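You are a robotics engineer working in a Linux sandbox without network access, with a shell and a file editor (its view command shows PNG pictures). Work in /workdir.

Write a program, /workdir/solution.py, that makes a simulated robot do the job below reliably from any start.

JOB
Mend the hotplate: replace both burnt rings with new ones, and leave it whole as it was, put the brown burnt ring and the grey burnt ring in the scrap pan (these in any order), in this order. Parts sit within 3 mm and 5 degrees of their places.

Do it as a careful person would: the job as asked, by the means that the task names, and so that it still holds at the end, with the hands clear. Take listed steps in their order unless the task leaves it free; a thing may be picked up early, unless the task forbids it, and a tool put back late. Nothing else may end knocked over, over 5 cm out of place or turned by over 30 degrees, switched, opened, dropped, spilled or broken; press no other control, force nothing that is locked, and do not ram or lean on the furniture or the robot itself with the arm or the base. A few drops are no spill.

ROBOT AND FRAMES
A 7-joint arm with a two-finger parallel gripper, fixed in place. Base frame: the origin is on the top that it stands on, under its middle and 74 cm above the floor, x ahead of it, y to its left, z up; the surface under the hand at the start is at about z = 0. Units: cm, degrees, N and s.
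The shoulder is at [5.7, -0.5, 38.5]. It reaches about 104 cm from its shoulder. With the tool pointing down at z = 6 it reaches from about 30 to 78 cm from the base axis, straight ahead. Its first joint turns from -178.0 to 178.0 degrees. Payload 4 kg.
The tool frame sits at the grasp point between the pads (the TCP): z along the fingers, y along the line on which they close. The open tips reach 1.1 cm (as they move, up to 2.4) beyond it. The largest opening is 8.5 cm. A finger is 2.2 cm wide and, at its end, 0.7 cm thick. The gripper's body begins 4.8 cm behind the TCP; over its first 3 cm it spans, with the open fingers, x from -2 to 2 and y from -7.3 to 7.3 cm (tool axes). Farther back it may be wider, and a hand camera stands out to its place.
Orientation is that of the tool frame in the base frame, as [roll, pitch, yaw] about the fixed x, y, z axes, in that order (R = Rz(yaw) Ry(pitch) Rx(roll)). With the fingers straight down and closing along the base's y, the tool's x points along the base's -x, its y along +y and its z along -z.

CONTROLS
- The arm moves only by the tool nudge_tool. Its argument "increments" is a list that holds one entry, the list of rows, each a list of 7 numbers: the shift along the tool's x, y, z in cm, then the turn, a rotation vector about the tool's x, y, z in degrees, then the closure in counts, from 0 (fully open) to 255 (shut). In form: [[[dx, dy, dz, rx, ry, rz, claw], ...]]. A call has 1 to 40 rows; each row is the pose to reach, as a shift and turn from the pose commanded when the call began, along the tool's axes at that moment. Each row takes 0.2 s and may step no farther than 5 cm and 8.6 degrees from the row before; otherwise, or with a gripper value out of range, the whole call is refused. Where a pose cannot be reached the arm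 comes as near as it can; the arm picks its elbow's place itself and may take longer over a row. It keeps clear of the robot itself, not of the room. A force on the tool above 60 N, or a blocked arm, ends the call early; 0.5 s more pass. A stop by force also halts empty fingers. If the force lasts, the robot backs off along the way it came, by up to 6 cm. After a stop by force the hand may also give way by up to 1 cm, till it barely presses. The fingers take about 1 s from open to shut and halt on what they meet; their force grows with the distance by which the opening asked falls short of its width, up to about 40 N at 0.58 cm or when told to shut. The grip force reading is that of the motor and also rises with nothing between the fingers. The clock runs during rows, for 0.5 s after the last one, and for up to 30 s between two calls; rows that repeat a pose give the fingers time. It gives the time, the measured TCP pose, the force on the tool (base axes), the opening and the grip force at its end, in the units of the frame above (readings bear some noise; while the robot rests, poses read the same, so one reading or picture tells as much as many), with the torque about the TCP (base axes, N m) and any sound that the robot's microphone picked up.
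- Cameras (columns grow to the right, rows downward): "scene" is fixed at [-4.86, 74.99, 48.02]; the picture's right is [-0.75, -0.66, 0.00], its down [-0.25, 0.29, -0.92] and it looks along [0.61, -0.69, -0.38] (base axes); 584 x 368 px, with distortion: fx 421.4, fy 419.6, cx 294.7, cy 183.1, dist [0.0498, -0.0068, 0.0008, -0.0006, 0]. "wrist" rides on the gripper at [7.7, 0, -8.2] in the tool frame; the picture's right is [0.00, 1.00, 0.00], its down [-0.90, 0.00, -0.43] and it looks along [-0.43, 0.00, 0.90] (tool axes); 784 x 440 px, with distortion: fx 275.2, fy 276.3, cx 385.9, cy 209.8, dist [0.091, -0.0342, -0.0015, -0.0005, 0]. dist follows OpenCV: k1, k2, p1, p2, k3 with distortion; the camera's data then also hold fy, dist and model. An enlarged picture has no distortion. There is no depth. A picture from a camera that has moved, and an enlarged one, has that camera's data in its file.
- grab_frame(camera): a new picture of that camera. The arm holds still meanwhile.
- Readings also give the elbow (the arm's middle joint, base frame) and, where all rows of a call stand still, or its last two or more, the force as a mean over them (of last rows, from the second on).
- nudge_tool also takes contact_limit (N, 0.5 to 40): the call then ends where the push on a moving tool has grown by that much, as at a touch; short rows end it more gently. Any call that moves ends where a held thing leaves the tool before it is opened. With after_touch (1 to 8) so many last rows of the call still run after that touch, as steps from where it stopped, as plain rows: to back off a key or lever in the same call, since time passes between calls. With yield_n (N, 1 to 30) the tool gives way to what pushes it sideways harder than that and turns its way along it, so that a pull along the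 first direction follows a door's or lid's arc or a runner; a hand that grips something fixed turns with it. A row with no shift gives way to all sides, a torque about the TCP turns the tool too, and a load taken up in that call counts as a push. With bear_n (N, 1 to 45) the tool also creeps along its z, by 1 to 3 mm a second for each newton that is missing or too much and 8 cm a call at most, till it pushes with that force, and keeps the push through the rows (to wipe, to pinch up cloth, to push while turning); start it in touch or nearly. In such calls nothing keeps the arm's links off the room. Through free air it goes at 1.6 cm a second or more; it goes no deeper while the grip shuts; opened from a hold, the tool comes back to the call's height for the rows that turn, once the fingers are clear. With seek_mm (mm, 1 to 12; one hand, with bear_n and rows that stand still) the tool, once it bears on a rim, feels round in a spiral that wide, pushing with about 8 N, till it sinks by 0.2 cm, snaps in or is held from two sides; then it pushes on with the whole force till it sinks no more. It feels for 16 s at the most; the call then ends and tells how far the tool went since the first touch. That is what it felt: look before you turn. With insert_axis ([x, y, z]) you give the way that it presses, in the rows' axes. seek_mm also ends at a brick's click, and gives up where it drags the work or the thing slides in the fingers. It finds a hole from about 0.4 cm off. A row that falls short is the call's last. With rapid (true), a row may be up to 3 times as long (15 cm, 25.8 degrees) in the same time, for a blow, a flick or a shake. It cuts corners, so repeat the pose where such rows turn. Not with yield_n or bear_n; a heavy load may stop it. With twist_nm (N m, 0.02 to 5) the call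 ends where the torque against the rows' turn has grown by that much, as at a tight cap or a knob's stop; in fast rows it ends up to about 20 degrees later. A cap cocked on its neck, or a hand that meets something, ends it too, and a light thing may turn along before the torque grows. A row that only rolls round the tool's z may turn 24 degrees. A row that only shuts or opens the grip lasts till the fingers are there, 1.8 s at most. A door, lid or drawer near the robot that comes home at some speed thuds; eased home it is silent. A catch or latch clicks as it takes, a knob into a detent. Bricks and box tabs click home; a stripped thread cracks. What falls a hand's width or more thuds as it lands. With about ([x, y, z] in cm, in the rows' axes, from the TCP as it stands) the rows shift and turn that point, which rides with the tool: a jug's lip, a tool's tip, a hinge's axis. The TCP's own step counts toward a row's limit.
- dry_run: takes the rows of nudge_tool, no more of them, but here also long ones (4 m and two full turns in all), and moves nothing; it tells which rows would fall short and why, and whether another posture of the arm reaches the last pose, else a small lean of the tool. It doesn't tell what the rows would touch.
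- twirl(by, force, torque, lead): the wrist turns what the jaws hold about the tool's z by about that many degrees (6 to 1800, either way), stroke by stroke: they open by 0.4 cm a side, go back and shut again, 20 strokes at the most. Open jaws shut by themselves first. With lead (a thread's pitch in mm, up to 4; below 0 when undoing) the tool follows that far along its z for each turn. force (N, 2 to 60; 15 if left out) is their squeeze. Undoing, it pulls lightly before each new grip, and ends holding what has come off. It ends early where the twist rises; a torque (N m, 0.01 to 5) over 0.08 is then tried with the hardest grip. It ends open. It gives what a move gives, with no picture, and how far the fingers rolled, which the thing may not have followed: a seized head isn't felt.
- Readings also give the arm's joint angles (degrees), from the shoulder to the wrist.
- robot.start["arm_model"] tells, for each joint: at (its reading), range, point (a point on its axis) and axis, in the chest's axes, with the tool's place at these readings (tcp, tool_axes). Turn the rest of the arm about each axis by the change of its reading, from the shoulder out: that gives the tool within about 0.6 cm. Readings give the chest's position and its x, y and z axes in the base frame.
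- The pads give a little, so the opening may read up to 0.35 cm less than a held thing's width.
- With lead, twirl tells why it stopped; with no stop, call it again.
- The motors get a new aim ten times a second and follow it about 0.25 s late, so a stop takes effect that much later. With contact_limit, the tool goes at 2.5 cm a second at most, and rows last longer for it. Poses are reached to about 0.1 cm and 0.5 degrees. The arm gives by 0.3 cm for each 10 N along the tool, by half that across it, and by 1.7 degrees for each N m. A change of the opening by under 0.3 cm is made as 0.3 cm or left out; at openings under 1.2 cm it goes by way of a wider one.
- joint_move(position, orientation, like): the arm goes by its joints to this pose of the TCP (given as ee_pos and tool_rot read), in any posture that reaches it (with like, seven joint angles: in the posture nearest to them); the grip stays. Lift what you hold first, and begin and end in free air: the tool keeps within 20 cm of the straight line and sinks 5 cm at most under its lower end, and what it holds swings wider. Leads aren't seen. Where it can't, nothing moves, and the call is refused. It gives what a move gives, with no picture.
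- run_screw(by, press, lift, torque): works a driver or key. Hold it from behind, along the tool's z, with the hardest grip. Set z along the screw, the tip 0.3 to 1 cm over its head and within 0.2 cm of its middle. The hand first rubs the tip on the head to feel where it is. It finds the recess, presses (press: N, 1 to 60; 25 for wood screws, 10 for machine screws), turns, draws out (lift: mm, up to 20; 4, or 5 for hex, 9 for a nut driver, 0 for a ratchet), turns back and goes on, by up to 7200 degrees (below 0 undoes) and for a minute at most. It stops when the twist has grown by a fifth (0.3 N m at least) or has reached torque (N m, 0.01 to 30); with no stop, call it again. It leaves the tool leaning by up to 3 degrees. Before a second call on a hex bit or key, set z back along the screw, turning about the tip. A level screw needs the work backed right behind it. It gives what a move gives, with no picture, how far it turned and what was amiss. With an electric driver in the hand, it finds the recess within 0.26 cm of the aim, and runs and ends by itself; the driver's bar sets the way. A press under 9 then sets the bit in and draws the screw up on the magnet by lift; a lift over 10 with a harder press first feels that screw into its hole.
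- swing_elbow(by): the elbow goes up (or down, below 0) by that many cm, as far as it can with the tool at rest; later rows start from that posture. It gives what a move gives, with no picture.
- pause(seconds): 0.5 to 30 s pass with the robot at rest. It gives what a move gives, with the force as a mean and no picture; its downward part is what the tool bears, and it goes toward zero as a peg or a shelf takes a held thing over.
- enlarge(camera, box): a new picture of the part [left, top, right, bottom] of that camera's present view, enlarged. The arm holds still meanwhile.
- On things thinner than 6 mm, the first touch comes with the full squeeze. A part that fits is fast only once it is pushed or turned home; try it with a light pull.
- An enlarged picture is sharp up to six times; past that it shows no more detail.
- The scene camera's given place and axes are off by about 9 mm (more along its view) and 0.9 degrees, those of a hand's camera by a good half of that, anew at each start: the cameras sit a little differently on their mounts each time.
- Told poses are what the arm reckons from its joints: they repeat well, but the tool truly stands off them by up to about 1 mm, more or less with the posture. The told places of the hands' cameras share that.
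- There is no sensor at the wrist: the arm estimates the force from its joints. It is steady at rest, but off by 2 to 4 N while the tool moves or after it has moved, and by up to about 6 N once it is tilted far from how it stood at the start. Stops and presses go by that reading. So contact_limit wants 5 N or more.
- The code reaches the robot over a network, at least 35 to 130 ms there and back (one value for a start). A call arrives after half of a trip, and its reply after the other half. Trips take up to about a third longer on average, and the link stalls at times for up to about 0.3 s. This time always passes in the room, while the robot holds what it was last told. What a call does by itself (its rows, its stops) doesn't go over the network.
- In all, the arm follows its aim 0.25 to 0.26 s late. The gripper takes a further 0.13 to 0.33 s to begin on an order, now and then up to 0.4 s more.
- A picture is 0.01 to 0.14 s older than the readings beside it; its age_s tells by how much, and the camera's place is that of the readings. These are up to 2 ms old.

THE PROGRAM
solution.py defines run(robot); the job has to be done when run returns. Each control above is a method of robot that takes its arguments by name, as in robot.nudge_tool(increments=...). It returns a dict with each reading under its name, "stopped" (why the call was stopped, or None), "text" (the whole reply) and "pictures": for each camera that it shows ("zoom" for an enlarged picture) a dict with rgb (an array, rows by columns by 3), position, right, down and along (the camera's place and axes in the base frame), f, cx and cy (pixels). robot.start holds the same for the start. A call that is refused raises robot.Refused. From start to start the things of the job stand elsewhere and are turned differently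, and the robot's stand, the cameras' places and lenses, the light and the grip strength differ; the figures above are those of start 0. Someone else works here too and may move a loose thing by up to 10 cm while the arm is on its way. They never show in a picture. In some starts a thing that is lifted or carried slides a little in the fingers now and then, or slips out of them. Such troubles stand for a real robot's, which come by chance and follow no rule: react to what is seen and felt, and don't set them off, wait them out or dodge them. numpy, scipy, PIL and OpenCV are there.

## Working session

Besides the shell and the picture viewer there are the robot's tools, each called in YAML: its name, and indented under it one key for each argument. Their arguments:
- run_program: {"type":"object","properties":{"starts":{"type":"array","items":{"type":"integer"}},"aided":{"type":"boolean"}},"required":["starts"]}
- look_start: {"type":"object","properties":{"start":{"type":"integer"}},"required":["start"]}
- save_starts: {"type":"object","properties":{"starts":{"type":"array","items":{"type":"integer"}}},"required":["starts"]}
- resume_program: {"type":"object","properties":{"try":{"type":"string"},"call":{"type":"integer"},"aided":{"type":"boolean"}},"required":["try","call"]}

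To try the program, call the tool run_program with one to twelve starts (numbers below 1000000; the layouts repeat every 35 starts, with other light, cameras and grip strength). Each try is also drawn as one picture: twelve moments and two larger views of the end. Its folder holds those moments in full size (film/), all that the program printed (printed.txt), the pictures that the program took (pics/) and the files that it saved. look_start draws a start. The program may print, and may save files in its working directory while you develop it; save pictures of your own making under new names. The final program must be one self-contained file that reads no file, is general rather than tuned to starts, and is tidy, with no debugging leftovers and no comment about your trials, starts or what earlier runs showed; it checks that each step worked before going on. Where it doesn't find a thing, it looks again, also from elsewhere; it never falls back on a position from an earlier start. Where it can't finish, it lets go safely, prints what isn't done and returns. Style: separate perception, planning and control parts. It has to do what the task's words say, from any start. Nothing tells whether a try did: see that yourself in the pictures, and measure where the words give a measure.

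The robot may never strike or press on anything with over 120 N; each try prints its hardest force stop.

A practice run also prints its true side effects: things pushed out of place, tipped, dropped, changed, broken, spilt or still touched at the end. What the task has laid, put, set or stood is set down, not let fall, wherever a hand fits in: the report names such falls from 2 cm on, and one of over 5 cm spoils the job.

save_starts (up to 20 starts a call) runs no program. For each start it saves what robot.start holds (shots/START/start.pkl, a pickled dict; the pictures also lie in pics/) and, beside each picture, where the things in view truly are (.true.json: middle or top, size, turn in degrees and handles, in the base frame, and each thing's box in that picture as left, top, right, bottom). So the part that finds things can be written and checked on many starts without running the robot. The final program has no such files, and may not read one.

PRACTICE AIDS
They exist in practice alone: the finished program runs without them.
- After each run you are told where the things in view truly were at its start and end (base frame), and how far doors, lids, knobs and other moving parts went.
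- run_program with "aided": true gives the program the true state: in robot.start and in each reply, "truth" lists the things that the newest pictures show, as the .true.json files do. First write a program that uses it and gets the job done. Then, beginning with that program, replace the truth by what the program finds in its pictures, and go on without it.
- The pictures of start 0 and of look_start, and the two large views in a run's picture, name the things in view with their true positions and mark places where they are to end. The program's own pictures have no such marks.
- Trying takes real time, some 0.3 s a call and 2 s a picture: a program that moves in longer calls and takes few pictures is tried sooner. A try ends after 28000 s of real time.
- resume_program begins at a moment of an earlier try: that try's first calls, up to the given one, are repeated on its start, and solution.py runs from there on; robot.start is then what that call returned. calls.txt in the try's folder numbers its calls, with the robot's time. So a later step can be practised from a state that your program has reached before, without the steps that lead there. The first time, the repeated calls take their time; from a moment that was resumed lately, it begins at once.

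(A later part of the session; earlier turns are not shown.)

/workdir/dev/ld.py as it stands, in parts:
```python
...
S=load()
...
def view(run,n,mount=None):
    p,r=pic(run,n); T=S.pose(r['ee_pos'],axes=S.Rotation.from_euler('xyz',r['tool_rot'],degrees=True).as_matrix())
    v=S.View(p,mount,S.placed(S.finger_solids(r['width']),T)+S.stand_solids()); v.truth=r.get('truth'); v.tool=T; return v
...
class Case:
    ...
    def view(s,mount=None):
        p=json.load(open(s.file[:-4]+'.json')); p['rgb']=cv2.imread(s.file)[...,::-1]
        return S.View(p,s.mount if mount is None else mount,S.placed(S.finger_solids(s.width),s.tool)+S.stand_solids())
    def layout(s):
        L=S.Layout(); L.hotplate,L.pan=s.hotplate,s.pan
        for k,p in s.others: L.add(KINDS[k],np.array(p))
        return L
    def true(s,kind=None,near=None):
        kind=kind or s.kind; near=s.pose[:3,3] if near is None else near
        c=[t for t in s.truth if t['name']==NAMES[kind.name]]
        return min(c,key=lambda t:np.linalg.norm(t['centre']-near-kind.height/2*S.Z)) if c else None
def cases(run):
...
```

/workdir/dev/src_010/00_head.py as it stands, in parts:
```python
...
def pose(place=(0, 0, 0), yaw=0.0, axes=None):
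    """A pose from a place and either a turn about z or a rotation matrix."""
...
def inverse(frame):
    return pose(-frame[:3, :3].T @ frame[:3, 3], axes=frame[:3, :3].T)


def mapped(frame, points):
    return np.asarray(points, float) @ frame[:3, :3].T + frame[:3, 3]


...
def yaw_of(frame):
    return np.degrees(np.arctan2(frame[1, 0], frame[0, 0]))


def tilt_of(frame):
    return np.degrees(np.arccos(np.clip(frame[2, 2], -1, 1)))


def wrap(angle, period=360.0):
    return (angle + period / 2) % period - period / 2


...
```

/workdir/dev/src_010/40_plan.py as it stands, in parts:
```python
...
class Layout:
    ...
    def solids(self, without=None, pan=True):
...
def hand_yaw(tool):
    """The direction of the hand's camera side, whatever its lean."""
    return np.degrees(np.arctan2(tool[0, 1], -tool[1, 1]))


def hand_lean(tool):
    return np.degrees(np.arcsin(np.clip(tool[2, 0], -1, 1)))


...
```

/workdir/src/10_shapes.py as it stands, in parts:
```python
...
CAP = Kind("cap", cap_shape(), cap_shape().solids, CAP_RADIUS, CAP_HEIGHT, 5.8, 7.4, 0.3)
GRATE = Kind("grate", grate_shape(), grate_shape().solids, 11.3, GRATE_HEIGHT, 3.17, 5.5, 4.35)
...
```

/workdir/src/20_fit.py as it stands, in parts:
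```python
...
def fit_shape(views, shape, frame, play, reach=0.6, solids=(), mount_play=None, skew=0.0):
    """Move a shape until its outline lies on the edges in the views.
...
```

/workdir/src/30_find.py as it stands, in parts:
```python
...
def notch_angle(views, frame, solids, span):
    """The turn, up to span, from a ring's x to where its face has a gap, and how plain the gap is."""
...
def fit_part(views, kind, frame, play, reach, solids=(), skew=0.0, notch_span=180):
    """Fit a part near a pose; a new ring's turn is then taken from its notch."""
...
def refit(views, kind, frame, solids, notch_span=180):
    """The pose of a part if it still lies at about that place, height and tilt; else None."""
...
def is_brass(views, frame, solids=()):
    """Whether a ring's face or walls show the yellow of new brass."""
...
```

View /workdir/start0/pics/000_scene.png

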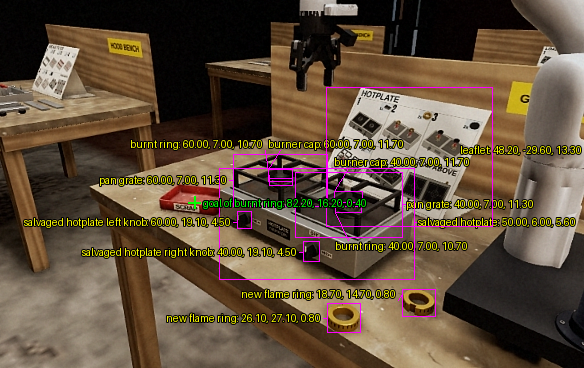

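View /workdir/start0/pics/000_wrist.png

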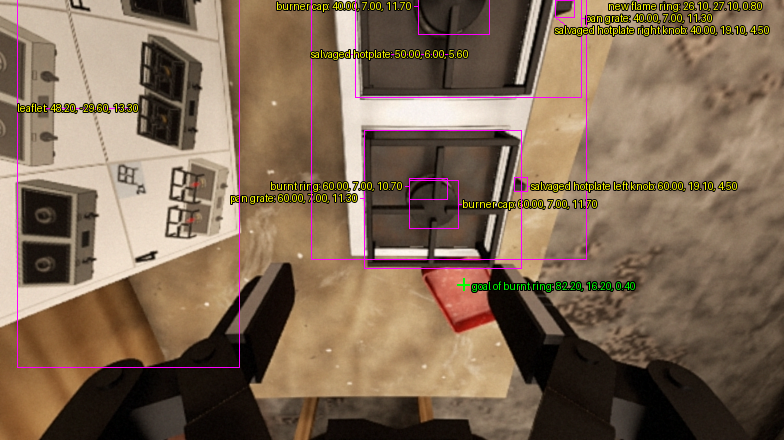

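```bash
cd /workdir && cat dev/t15.py dev/t16.py dev/t18.py dev/c.py; ls runs; cat > dev/t19.py <<'EOF'
import sys,time; sys.path.insert(0,'/workdir/dev')
from ld import *
for run in sys.argv[1:]:
  for c in cases(run):
    if c.tag!='see' or not c.truth: continue
    L=c.layout(); v=c.view(); t=c.true()
    t0=time.process_time(); r=S.refit([v],c.kind,c.pose,L.solids()); t0=time.process_time()-t0
    if t is None: 
        print(c.run,c.n,c.kind.name,'NOTRUTH',r is not None); continue
    prior=np.linalg.norm(S.mapped(c.pose,c.kind.height/2*S.Z)-t['centre'])
    if r is None:
        print(c.run,c.n,c.kind.name,'NONE prior %.2f tilt %s'%(prior,t['tilt'])); continue
    e=S.mapped(r,c.kind.height/2*S.Z)-t['centre']; ey=S.wrap(S.yaw_of(r)+90-t['yaw'],90 if c.kind is S.GRATE else 360) if c.kind in(S.GRATE,S.NEW_RING) else 0
    bad=np.abs(e).max()>0.17 or abs(ey)>2.5
    print(c.run,c.n,c.kind.name,'BAD' if bad else 'ok','prior %.2f err'%prior,e.round(2),round(ey,1),'%.1fs'%t0,flush=True)
EOF
(python3 dev/t19.py 011 012_start0 012_start4 012_start6 > /tmp/a.txt 2>&1 &  python3 dev/t19.py 012_start1 012_start9 > /tmp/b.txt 2>&1; wait); cat /tmp/a.txt /tmp/b.txt | grep -c ' ok '; cat /tmp/a.txt /tmp/b.txt | grep -v ' ok '
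```

```text
from ld import *
ims=[]
for r,n in (('011_start3',279),('011_start3',282),('011_start8',254),('011_start8',257),('011_start2',278),('011_start8',264)):
    c=case(r,n); v=c.view(); t=[t for t in c.truth if t['name']=='scrap'][0]
    for score,fr in S.match_pattern(v,t['top'],30,1.5,S.redness,S.pan_pattern,16)[:1]:
        fit=S.fit_shape([v],S.PAN,fr,[1,1,0,0,0,5],reach=1.5)
        print(r,n,round(score,2),fmt(fr),fmt(fit.pose),fit[1:],t['top'],t['yaw'])
        im=draw(v,[(S.PAN,fit.pose)],3); p=(3*v.project(fit.pose[:3,3])).astype(int); ims.append(im[max(p[1]-330,0):p[1]+330,p[0]-330:p[0]+330])
mont(ims[:3],3,520)
from ld import *
import collections
R=collections.defaultdict(list)
for c in cases('01[12]'):
    if c.tag not in('see',None) or c.n<21: continue
    v=None
    for t in c.truth:
        if t['name'] in('new flame ring','burnt ring') and t['tilt']==0 and (t['centre'][2]<2 or (c.tag and c.kind.name[-4:]=='ring' and np.linalg.norm(c.pose[:2,3]-t['centre'][:2])<1)):
            v=v or c.view(); C=np.array(t['centre'])
            if v.pixels_per_cm(C)<6 or not v.sees(C[None]+S.Z)[0]: continue
            d=S.unit((v.camera[:3,3]-C)*[1,1,0]); a=np.degrees(np.arctan2(d[1],d[0]))+np.arange(-60,61,10)
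            col=v.colours(np.vstack([C+.8*S.Z+2.2*S.heading(np.arange(0,360,10)),C+2.69*S.heading(a),C-1.68*S.heading(a)]))
            if len(col)>50:
                f=S.yellowness(col)-S.redness(col); R[c.run[4:],t['name'][:3]].append((np.percentile(f,80),np.median(S.brightness(col[:36]))))
for k in sorted(set(k[0] for k in R)):
    print(k,*['%s %d f %.2f..%.2f..%.2f B %.1f..%.1f'%(n,len(R[k,n]),*np.percentile(np.array(R[k,n])[:,0],[0,50,100]),*np.percentile(np.array(R[k,n])[:,1],[0,100])) for n in('new','bur') if R[k,n]])
from ld import *
import time,sys
for run,n0,kind,last,hs in (('011_start5',136,S.GRATE,S.pose([47.2,12,17],119),[9,11]),('012_start4',69,S.GRATE,S.pose([35,2.2,17],135),[9,11]),('012_start6',51,S.GRATE,S.pose([41,17,17],121),[9,11]),('012_start10',166,S.GRATE,S.pose([39.7,17,17],57),[9,11]),('012_start12',49,S.GRATE,S.pose([60,12,17],90),[9,11]),('012_start15',167,S.GRATE,S.pose([50,7,17],90),[9,11]),('011_start7',66,S.CAP,S.pose([60,12,17],90),[0,8.5,10.9])):
    C=[c for c in cases(run) if c.n>=n0]; W=[c for c in C if not c.tag]; ref=[c for c in C if c.tag][0]
    sol=ref.layout().solids()
    for pair in (W[:2],W[1:3]):
        t=time.time(); fits=S.find_part([c.view() for c in pair],kind,last,hs,10,sol); tr=pair[0].true(kind,last[:3,3]-[0,0,6]); 
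        out=[]
        for f in fits:
            m=S.mapped(f.pose,kind.height/2*S.Z)
            if all(np.linalg.norm(m-o[0])>.3 for o in out): out.append((m,f))
        print(run,'%.1fs'%(time.time()-t),tr['centre'],(tr['yaw']-90)%90,tr['tilt'],*['%s y%.0f t%.0f s%.2f'%(m.round(1),S.yaw_of(f.pose)%90,S.tilt_of(f.pose),f.support) for m,f in out[:4]],flush=True)
import sys
from ld import *
ims=[]
for a in sys.argv[3:]:
    r,ns=a.split(':'); C={c.n:c for c in cases(r)}
    for n in ns.split(','):
        im=draw(C[int(n)].view(),[]); cv2.putText(im,r[-2:]+':'+n,(5,25),0,.8,(0,255,255),2); ims.append(im)
mont(ims,int(sys.argv[1]),int(sys.argv[2]))
002_start1
004_start0
005_start0
006_start0
007_start0
007_start13
007_start18
008_start4
009_start11
010_start11
010_start2
011_start11
011_start2
011_start3
011_start5
011_start7
011_start8
012_start0
012_start1
012_start10
012_start12
012_start13
012_start14
012_start15
012_start4
012_start6
012_start9
013_start12
269
011_start11 50 grate BAD prior 0.23 err [ 0.02  0.17 -0.05] -0.1 0.3s
011_start11 89 new ring BAD prior 0.19 err [-0.11  0.17  0.  ] 0.9 0.5s
011_start11 170 cap BAD prior 0.14 err [-0.06  0.19 -0.05] 0 0.1s
011_start11 187 burnt ring BAD prior 0.32 err [-0.06  0.21  0.  ] 0 0.3s
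011_start11 211 new ring BAD prior 0.19 err [0.06 0.17 0.  ] -0.5 0.4s
011_start11 216 cap BAD prior 0.21 err [-0.05  0.19 -0.05] 0 0.1s
011_start11 233 grate BAD prior 0.17 err [ 0.04  0.19 -0.05] 0.0 0.3s
011_start11 273 burnt ring BAD prior 0.22 err [-0.1   0.19  0.  ] 0 0.3s
011_start3 62 grate BAD prior 0.22 err [-0.19  0.12 -0.05] 0.3 0.3s
011_start3 79 cap BAD prior 0.22 err [-0.17  0.05 -0.05] 0 0.1s
011_start3 84 burnt ring BAD prior 0.12 err [-0.18 -0.01  0.  ] 0 0.2s
011_start3 192 burnt ring BAD prior 0.12 err [-0.19 -0.02  0.  ] 0 0.2s
011_start3 338 burnt ring BAD prior 0.18 err [-0.17  0.04  0.  ] 0 0.3s
011_start5 137 grate NONE prior 8.30 tilt 5
011_start5 141 grate NONE prior 8.30 tilt 5
011_start5 145 grate NONE prior 8.30 tilt 5
011_start5 149 grate NONE prior 8.30 tilt 5
011_start5 153 grate NONE prior 8.30 tilt 5
011_start5 157 grate NONE prior 8.30 tilt 5
011_start7 76 cap NONE prior 17.01 tilt 0
011_start8 308 burnt ring BAD prior 0.50 err [-0.12  0.01 -0.43] 0 0.2s
011_start8 324 burnt ring BAD prior 0.45 err [-0.03 -0.04 -0.45] 0 0.2s
011_start8 340 burnt ring BAD prior 0.48 err [-0.11  0.   -0.45] 0 0.2s
011_start8 356 burnt ring BAD prior 0.45 err [-0.12  0.01 -0.44] 0 0.2s
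011_start8 372 burnt ring BAD prior 0.46 err [-0.12 -0.03 -0.46] 0 0.2s
012_start4 70 grate NONE prior 8.04 tilt 0
012_start4 74 grate NONE prior 8.04 tilt 0
012_start4 78 grate NONE prior 8.04 tilt 0
012_start4 82 grate NONE prior 8.04 tilt 0
012_start4 86 grate NONE prior 8.04 tilt 0
012_start4 90 grate NONE prior 8.04 tilt 0
012_start6 52 grate NONE prior 8.73 tilt 4
012_start6 56 grate NONE prior 8.73 tilt 4
012_start6 60 grate NONE prior 8.73 tilt 4
012_start6 64 grate NONE prior 8.73 tilt 4
012_start6 68 grate NONE prior 8.73 tilt 4
012_start6 72 grate NONE prior 8.73 tilt 4
012_start10 167 grate NONE prior 8.86 tilt 4
012_start10 171 grate NONE prior 8.86 tilt 4
012_start10 175 grate NONE prior 8.86 tilt 4
012_start10 179 grate NONE prior 8.86 tilt 4
012_start10 183 grate NONE prior 8.86 tilt 4
012_start10 187 grate NONE prior 8.86 tilt 4
012_start12 50 grate NONE prior 7.32 tilt 0
012_start12 54 grate NONE prior 7.32 tilt 0
012_start12 58 grate NONE prior 7.32 tilt 0
012_start12 62 grate NONE prior 7.32 tilt 0
012_start12 66 grate NONE prior 7.32 tilt 0
012_start12 70 grate NONE prior 7.32 tilt 0
012_start15 168 grate NONE prior 8.44 tilt 0
012_start15 172 grate NONE prior 8.44 tilt 0
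012_start15 176 grate NONE prior 8.44 tilt 0
012_start15 180 grate NONE prior 8.44 tilt 0
012_start15 184 grate NONE prior 8.44 tilt 0
012_start15 188 grate NONE prior 8.44 tilt 0
012_start9 318 burnt ring BAD prior 0.51 err [-0.22  0.05 -0.44] 0 0.2s
012_start9 327 burnt ring BAD prior 0.40 err [-0.12 -0.01 -0.4 ] 0 0.3s
```

```bash
cd /workdir && cat > dev/t20.py <<'EOF'
import sys,time; sys.path.insert(0,'/workdir/dev')
from ld import *
for run in sys.argv[1:]:
  for c in cases(run):
    if c.tag not in('grip','see') or not c.truth or c.kind is not S.NEW_RING: continue
    v=c.view(); t=c.true()
    if t is None: continue
    if c.tag=='grip':
        skew=S.hand_yaw(S.inverse(S.inverse(c.tool)@c.pose)); sol=[]
        f=S.fit_part([v],c.kind,c.pose,[0.4,0.1,0.3,0,5,5],0.8,skew=skew,notch_span=20)
        p=f.pose
    else:
        sol=c.layout().solids(); p=S.refit([v],c.kind,c.pose,sol); f=None
        if p is None: print(c.run,c.n,'NONE'); continue
    turn,plain=S.notch_angle([v],p,sol,180); t2,p2=S.notch_angle([v],p,sol,20)
    e=S.mapped(p,c.kind.height/2*S.Z)-t['centre']; ey=S.wrap(S.yaw_of(p)+90-t['yaw'])
    print(c.run[4:],c.n,c.tag,e.round(2),'yaw %.1f'%ey,'full %.0f %.2f near %.0f %.2f'%(turn,plain,t2,p2), 's%.2f v%.2f'%f[1:] if f else '', 'brass',S.is_brass([v],p,sol),flush=True)
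EOF
(python3 dev/t20.py 011 012_start0 012_start4 012_start6 > /tmp/a.txt 2>&1 &  python3 dev/t20.py 012_start1 012_start9 > /tmp/b.txt 2>&1; wait); cat /tmp/a.txt /tmp/b.txt
```

```text
start11 89 see [-0.11  0.17  0.  ] yaw 0.9 full 0 3.27 near 0 3.27  brass True
start11 97 grip [0.07 0.01 0.08] yaw 0.4 full 90 5.08 near -2 4.80 s0.97 v0.98 brass True
start11 102 see [-0.01 -0.01  0.  ] yaw -0.7 full -2 5.63 near -2 5.63  brass True
start11 193 see [-0.12  0.1   0.  ] yaw 0.2 full 2 4.89 near 2 4.89  brass True
start11 200 grip [0.08 0.24 0.14] yaw -12.9 full 70 2.82 near 2 1.39 s0.87 v0.91 brass True
start11 205 grip [-0.25  0.04  0.23] yaw -128.6 full 128 6.18 near 4 0.97 s0.88 v0.97 brass True
start11 211 see [0.06 0.17 0.  ] yaw -0.5 full 0 7.09 near 0 7.09  brass True
start2 126 see [0.1  0.03 0.  ] yaw -0.8 full 0 9.05 near 0 9.05  brass True
start2 133 grip [0.16 0.11 0.1 ] yaw 0.0 full 0 6.58 near 0 6.58 s1.00 v0.98 brass True
start2 138 see [ 0.11 -0.01  0.  ] yaw -1.2 full 0 10.41 near 0 10.41  brass True
start2 228 see [0.07 0.01 0.  ] yaw 0.2 full 2 6.19 near 2 6.19  brass True
start2 236 grip [ 0.07 -0.14  0.03] yaw -0.3 full -6 3.00 near -6 3.00 s0.96 v0.90 brass True
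start2 241 see [ 0.   -0.02  0.  ] yaw -0.4 full 2 9.40 near 2 9.40  brass True
start3 101 see [-0.08 -0.02  0.  ] yaw 0.3 full 0 5.80 near 0 5.80  brass True
start3 108 grip [-0.05  0.1   0.19] yaw -0.1 full 2 3.78 near 2 3.78 s0.99 v0.96 brass True
start3 113 grip [-0.29  0.11  0.29] yaw -108.8 full 110 3.83 near -2 3.27 s0.89 v0.96 brass True
start3 119 see [-0.13  0.04  0.  ] yaw -0.8 full 0 8.57 near 0 8.57  brass True
start3 209 see [-0.05  0.03  0.  ] yaw -0.1 full 0 8.24 near 0 8.24  brass True
start3 220 see [-0.09  0.04  0.  ] yaw -0.5 full 0 10.51 near 0 10.51  brass True
start3 224 see [-0.08  0.08  0.  ] yaw -1.2 full 0 9.54 near 0 9.54  brass True
start3 231 grip [-0.22  0.11  0.22] yaw 20.2 full -84 2.48 near 6 1.77 s0.91 v0.99 brass True
start3 236 grip [0.02 0.1  0.21] yaw 142.6 full -146 3.41 near 0 1.87 s0.89 v0.99 brass True
start3 242 see [-0.1  -0.04  0.  ] yaw -1.2 full 0 8.65 near 0 8.65  brass True
start5 92 see [0.11 0.01 0.  ] yaw -0.4 full 2 5.39 near 2 5.39  brass True
start5 99 grip [0.13 0.08 0.16] yaw 0.4 full 0 5.97 near 0 5.97 s1.00 v0.97 brass True
start5 104 see [ 0.11 -0.    0.  ] yaw -1.1 full 0 9.67 near 0 9.67  brass True
start8 102 see [0.03 0.07 0.  ] yaw 0.2 full 0 3.38 near 0 3.38  brass True
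start8 109 grip [ 0.02 -0.17  0.15] yaw 0.4 full 0 3.51 near 0 3.51 s0.98 v0.95 brass True
start8 114 see [-0.07 -0.04  0.  ] yaw -0.6 full -2 5.76 near -2 5.76  brass True
start8 204 see [-0.1   0.07  0.  ] yaw 1.0 full 0 6.98 near 0 6.98  brass True
start8 212 grip [ 0.02 -0.1   0.18] yaw -0.7 full -2 8.87 near -2 8.87 s1.00 v0.95 brass True
start8 217 see [-0.01 -0.11  0.  ] yaw 0.1 full -2 5.60 near -2 5.60  brass True
start0 104 see [-0.02  0.11  0.  ] yaw 0.0 full 0 7.49 near 0 7.49  brass True
start0 108 see [-0.05  0.11  0.  ] yaw 0.1 full 0 7.22 near 0 7.22  brass True
start0 116 grip [0.02 0.01 0.1 ] yaw -0.6 full 0 4.35 near 0 4.35 s0.97 v0.98 brass True
start0 121 see [ 0.02 -0.03  0.  ] yaw -0.3 full -2 5.33 near -2 5.33  brass True
start0 211 see [0.07 0.06 0.  ] yaw 0.1 full 0 5.77 near 0 5.77  brass True
start0 218 grip [0.14 0.24 0.08] yaw -11.0 full 2 2.29 near 2 2.29 s0.84 v0.86 brass True
start0 223 see [0.11 0.08 0.  ] yaw 0.5 full 0 5.95 near 0 5.95  brass True
start1 93 see [-0.03  0.07  0.  ] yaw -0.2 full 2 5.23 near 2 5.23  brass True
start1 100 grip [0.12 0.28 0.26] yaw -0.3 full 78 2.49 near -4 1.35 s0.99 v0.88 brass True
start1 105 see [-0.05  0.1   0.  ] yaw -0.2 full 0 6.46 near 0 6.46  brass True
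start1 195 see [0.03 0.1  0.  ] yaw 0.6 full 2 2.87 near 2 2.87  brass True
start1 202 grip [0.12 0.19 0.13] yaw -0.3 full 48 2.36 near -4 1.03 s0.82 v0.88 brass True
start1 206 grip [0.34 0.04 0.23] yaw 65.9 full -66 7.93 near -16 1.75 s0.87 v0.88 brass True
start1 211 see [0.02 0.13 0.  ] yaw -0.0 full 0 6.86 near 0 6.86  brass True
start10 84 see [0.03 0.08 0.  ] yaw 1.1 full -2 2.96 near -2 2.96  brass True
start10 92 grip [ 0.   -0.12  0.09] yaw 0.1 full 114 4.96 near -2 3.63 s1.00 v0.96 brass True
start10 98 grip [-0.19  0.17  0.23] yaw 123.1 full -124 2.60 near 2 0.53 s0.88 v0.98 brass True
start10 104 grip [ 0.01 -0.12  0.12] yaw -0.3 full 114 5.38 near -2 3.88 s1.00 v0.96 brass True
start10 110 grip [-0.2   0.13  0.22] yaw 119.8 full -122 2.68 near 6 0.63 s0.88 v0.98 brass True
start10 117 see [-0.04 -0.05  0.  ] yaw 0.1 full -2 5.90 near -2 5.90  brass True
start13 113 see [0.   0.01 0.  ] yaw 1.2 full -2 2.73 near -2 2.73  brass True
start13 121 grip [-0.05 -0.2   0.11] yaw -0.1 full -2 3.87 near -2 3.87 s0.97 v0.97 brass True
start13 126 see [ 0.04 -0.11  0.  ] yaw -0.6 full -2 6.07 near -2 6.07  brass True
start13 218 see [-0.    0.03  0.  ] yaw 0.6 full 0 6.28 near 0 6.28  brass True
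start13 226 grip [-0.02 -0.21  0.15] yaw -1.0 full -2 6.13 near -2 6.13 s0.99 v0.94 brass True
start13 232 grip [-0.06  0.02  0.16] yaw 101.5 full -102 8.57 near 8 0.73 s0.87 v0.95 brass True
start13 239 see [-0.01 -0.14  0.  ] yaw -0.4 full -2 5.73 near -2 5.73  brass True
start15 110 see [0.04 0.02 0.  ] yaw 1.0 full 0 4.25 near 0 4.25  brass True
start15 117 grip [-0.01  0.24  0.91] yaw -3.9 full -44 4.25 near -20 0.35 s0.71 v0.84 brass True
start15 121 grip [ 0.28 -0.07  0.18] yaw -73.7 full 74 7.70 near 2 0.92 s0.82 v0.97 brass True
start15 126 grip [-0.15 -0.12  0.13] yaw 40.2 full -130 2.82 near -180 0.00 s0.99 v0.85 brass True
start15 130 grip [ 0.03 -0.17  0.19] yaw 0.1 full -2 3.63 near -2 3.63 s1.00 v0.92 brass True
start15 135 see [-0.06 -0.04  0.  ] yaw 0.6 full 0 5.64 near 0 5.64  brass True
start9 86 see [-0.13  0.06  0.  ] yaw 1.1 full 0 10.10 near 0 10.10  brass True
start9 90 see [-0.1   0.03  0.  ] yaw 1.0 full -2 3.26 near -2 3.26  brass True
start9 97 grip [ 0.01 -0.11  0.17] yaw 0.2 full -2 5.84 near -2 5.84 s1.00 v0.94 brass True
start9 103 grip [-0.2   0.04  0.19] yaw 104.5 full -106 2.80 near 6 0.67 s0.88 v0.97 brass True
start9 109 grip [-0.   -0.05  0.15] yaw -0.1 full -2 5.66 near -2 5.66 s1.00 v0.94 brass True
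start9 115 grip [-0.26  0.01  0.22] yaw 105.2 full -106 2.81 near 4 0.53 s0.88 v0.97 brass True
start9 121 grip [ 0.01 -0.09  0.18] yaw 0.3 full -2 7.15 near -2 7.15 s1.00 v0.94 brass True
start9 126 see [-0.08 -0.11  0.  ] yaw -0.5 full -2 5.15 near -2 5.15  brass True
start9 216 see [-0.11  0.06  0.  ] yaw 0.1 full 2 3.28 near 2 3.28  brass True
start9 224 grip [-0.28 -0.26  0.18] yaw 26.1 full -142 2.97 near 20 1.10 s0.89 v0.85 brass True
start9 228 grip [-0.2  -0.13  0.12] yaw 0.6 full 2 3.97 near 2 3.97 s0.98 v0.88 brass True
start9 232 grip [-0.21 -0.13  0.1 ] yaw 0.2 full 2 4.02 near 2 4.02 s0.95 v0.90 brass True
start9 236 grip [-0.15 -0.19  0.16] yaw -0.1 full 4 4.09 near 4 4.09 s0.97 v0.88 brass True
start9 241 see [-0.17  0.07  0.  ] yaw -1.6 full 0 5.25 near 0 5.25  brass True
```

```bash
cd /workdir/dev && python3 c.py 3 420 011_start11:200 011_start3:231 012_start0:218 012_start9:224 012_start15:117 012_start1:100
```

```text
(no output)
```

View /workdir/pics/m1.png

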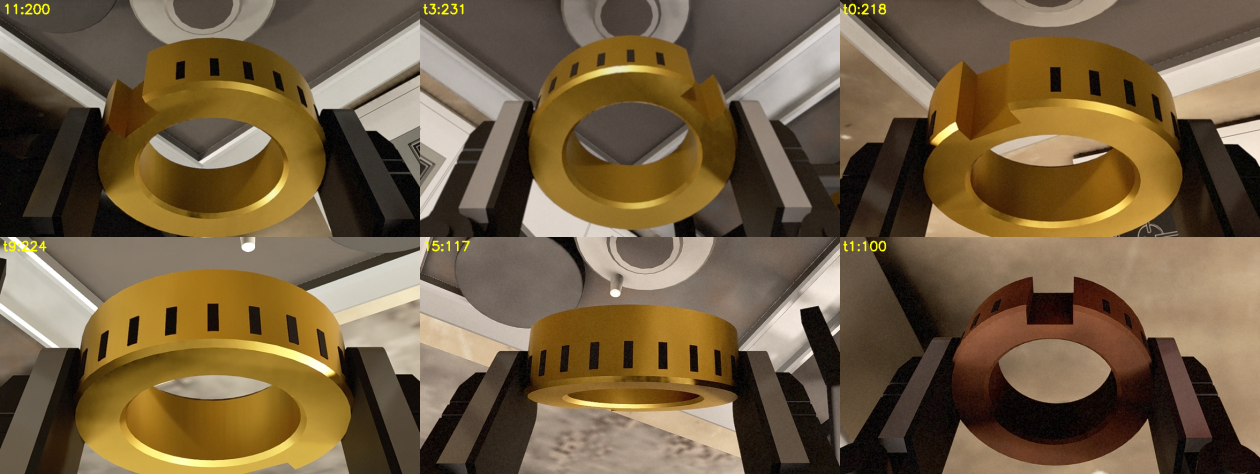

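```bash
cd /workdir && cat > dev/t21.py <<'EOF'
import sys,time; sys.path.insert(0,'/workdir/dev')
from ld import *
for run in sys.argv[1:]:
  C=cases(run)
  for i,c in enumerate(C):
    if c.tag!='grip' or not c.truth or C[i-1].tag!='see': continue
    v=c.view(); t=c.true()
    if t is None: continue
    skew=S.hand_yaw(S.inverse(S.inverse(c.tool)@c.pose))
    shape={S.GRATE.name:S.GRATE.shape,'cap':S.CAP.shape}.get(c.kind.name,S.PLAIN_RING)
    g=5 if c.kind is S.GRATE else 0
    a=S.fit_shape([v],shape,c.pose,[0.15,0.1,0.15,0,2,g],0.15,skew=skew)
    b=S.fit_shape([v],shape,c.pose,[0.4,0.1,0.3,0,5,g],0.8,skew=skew)
    R=S.pose(yaw=S.hand_yaw(c.tool))[:3,:3]
    E=lambda p:(S.mapped(p,c.kind.height/2*S.Z)-t['centre'])@R
    F=lambda p:'%5.2f %5.2f %5.2f t%4.1f'%(*E(p),S.tilt_of(p))
    print('%-8s%4d %-5s l%3.0f'%(c.run[9:],c.n,c.kind.name[:5],S.hand_lean(c.tool)),'T%2d'%t['tilt'],'P',F(c.pose),'| A',F(a.pose),'s%.2f'%a.support,'| B',F(b.pose),'s%.2f'%b.support,flush=True)
EOF
(python3 dev/t21.py 011 012_start0 012_start4 012_start6 > /tmp/a.txt 2>&1 &  python3 dev/t21.py 012_start1 012_start9 > /tmp/b.txt 2>&1; wait); cat /tmp/a.txt /tmp/b.txt > /tmp/g.txt; python3 - <<'EOF'
import re,numpy as np
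rows=[]
for l in open('/tmp/g.txt'):
    m=re.findall(r'-?\d+\.?\d*',l[18:])
    k=l[13:18]; v=list(map(float,m)); rows.append((k,v,l))
np.set_printoptions(precision=2,suppress=True)
for k in sorted(set(r[0] for r in rows)):
    V=np.array([r[1] for r in rows if r[0]==k])
    print(k,len(V),'P',V[:,2:5].mean(0),V[:,2:5].std(0),'A',V[:,6:9].mean(0),V[:,6:9].std(0),'B',V[:,11:14].mean(0),V[:,11:14].std(0))
for k,v,l in rows:
    if max(abs(np.array(v[2:5])))>.3 or max(abs(np.array(v[11:14])))>.3 or abs(v[1]-v[5])>2.5 or abs(v[1]-v[14])>2.5: print(l,end='')
EOF
```

```text
burnt 44 P [-0.   -0.01 -0.03] [0.1  0.05 0.23] A [0.07 0.   0.13] [0.09 0.07 0.04] B [0.07 0.   0.13] [0.09 0.07 0.05]
cap   38 P [ 0.05  0.   -0.01] [0.06 0.03 0.04] A [0.05 0.01 0.01] [0.06 0.06 0.04] B [0.05 0.01 0.01] [0.06 0.07 0.04]
grate 37 P [ 0.02 -0.01  0.03] [0.06 0.05 0.1 ] A [0.06 0.01 0.03] [0.06 0.08 0.04] B [0.06 0.01 0.03] [0.06 0.08 0.04]
new r 19 P [0.06 0.01 0.03] [0.06 0.03 0.12] A [0.16 0.01 0.17] [0.09 0.07 0.16] B [0.14 0.02 0.18] [0.12 0.07 0.18]
11       182 burnt l-10 T 0 P  0.21 -0.01  0.00 t 0.0 | A  0.31  0.01  0.14 t 0.5 s0.93 | B  0.31  0.01  0.14 t 0.5 s0.93
3         91 burnt l  0 T 2 P  0.07  0.00  0.43 t 0.0 | A  0.15  0.09  0.16 t 2.5 s0.92 | B  0.15  0.09  0.16 t 2.5 s0.92
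3        165 grate l -0 T 0 P -0.03 -0.04  0.47 t 0.0 | A -0.03  0.06  0.11 t 0.6 s0.91 | B -0.03  0.06  0.11 t 0.6 s0.91
3        302 burnt l 30 T 1 P  0.12  0.07  0.72 t 0.0 | A -0.09  0.16  0.10 t 1.0 s0.98 | B -0.09  0.16  0.10 t 1.1 s0.98
8        315 burnt l 22 T 1 P -0.10  0.01 -0.45 t 0.0 | A  0.00  0.00  0.06 t 1.5 s0.98 | B -0.00  0.00  0.07 t 1.1 s0.98
8        331 burnt l 22 T 2 P -0.08 -0.03 -0.41 t 0.0 | A  0.03 -0.01  0.12 t 0.9 s0.98 | B  0.03 -0.01  0.13 t 0.8 s0.98
8        347 burnt l 22 T 1 P -0.15 -0.01 -0.46 t 0.0 | A  0.00 -0.01  0.12 t 0.9 s0.98 | B  0.00 -0.01  0.13 t 0.6 s0.98
8        363 burnt l 23 T 1 P -0.19 -0.04 -0.47 t 0.0 | A -0.04 -0.01  0.08 t 0.0 s0.98 | B -0.04 -0.01  0.08 t 0.0 s0.98
8        379 burnt l 22 T 1 P -0.14 -0.00 -0.51 t 0.0 | A -0.02  0.01  0.05 t 1.3 s0.98 | B -0.02  0.02  0.03 t 1.9 s0.97
0        292 burnt l 10 T 2 P -0.14  0.06 -0.42 t 0.0 | A  0.04  0.13  0.12 t 1.3 s0.95 | B  0.04  0.13  0.12 t 1.3 s0.93
1        100 new r l-10 T 0 P  0.09  0.00  0.01 t 0.0 | A  0.32  0.04  0.26 t 0.0 s0.97 | B  0.32  0.04  0.26 t 0.0 s0.97
1        185 burnt l -0 T 3 P  0.04  0.04  0.55 t 0.0 | A  0.13  0.01  0.21 t 3.0 s0.95 | B  0.13  0.01  0.21 t 3.0 s0.95
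15       117 new r l-10 T32 P  0.03 -0.02  0.49 t 0.0 | A  0.01 -0.08  0.81 t 1.9 s0.66 | B -0.22  0.12  0.91 t 0.0 s0.71
9        172 grate l  0 T 0 P -0.05  0.02  0.32 t 0.0 | A -0.05  0.01  0.04 t 0.0 s0.94 | B -0.05  0.01  0.04 t 0.0 s0.95
```

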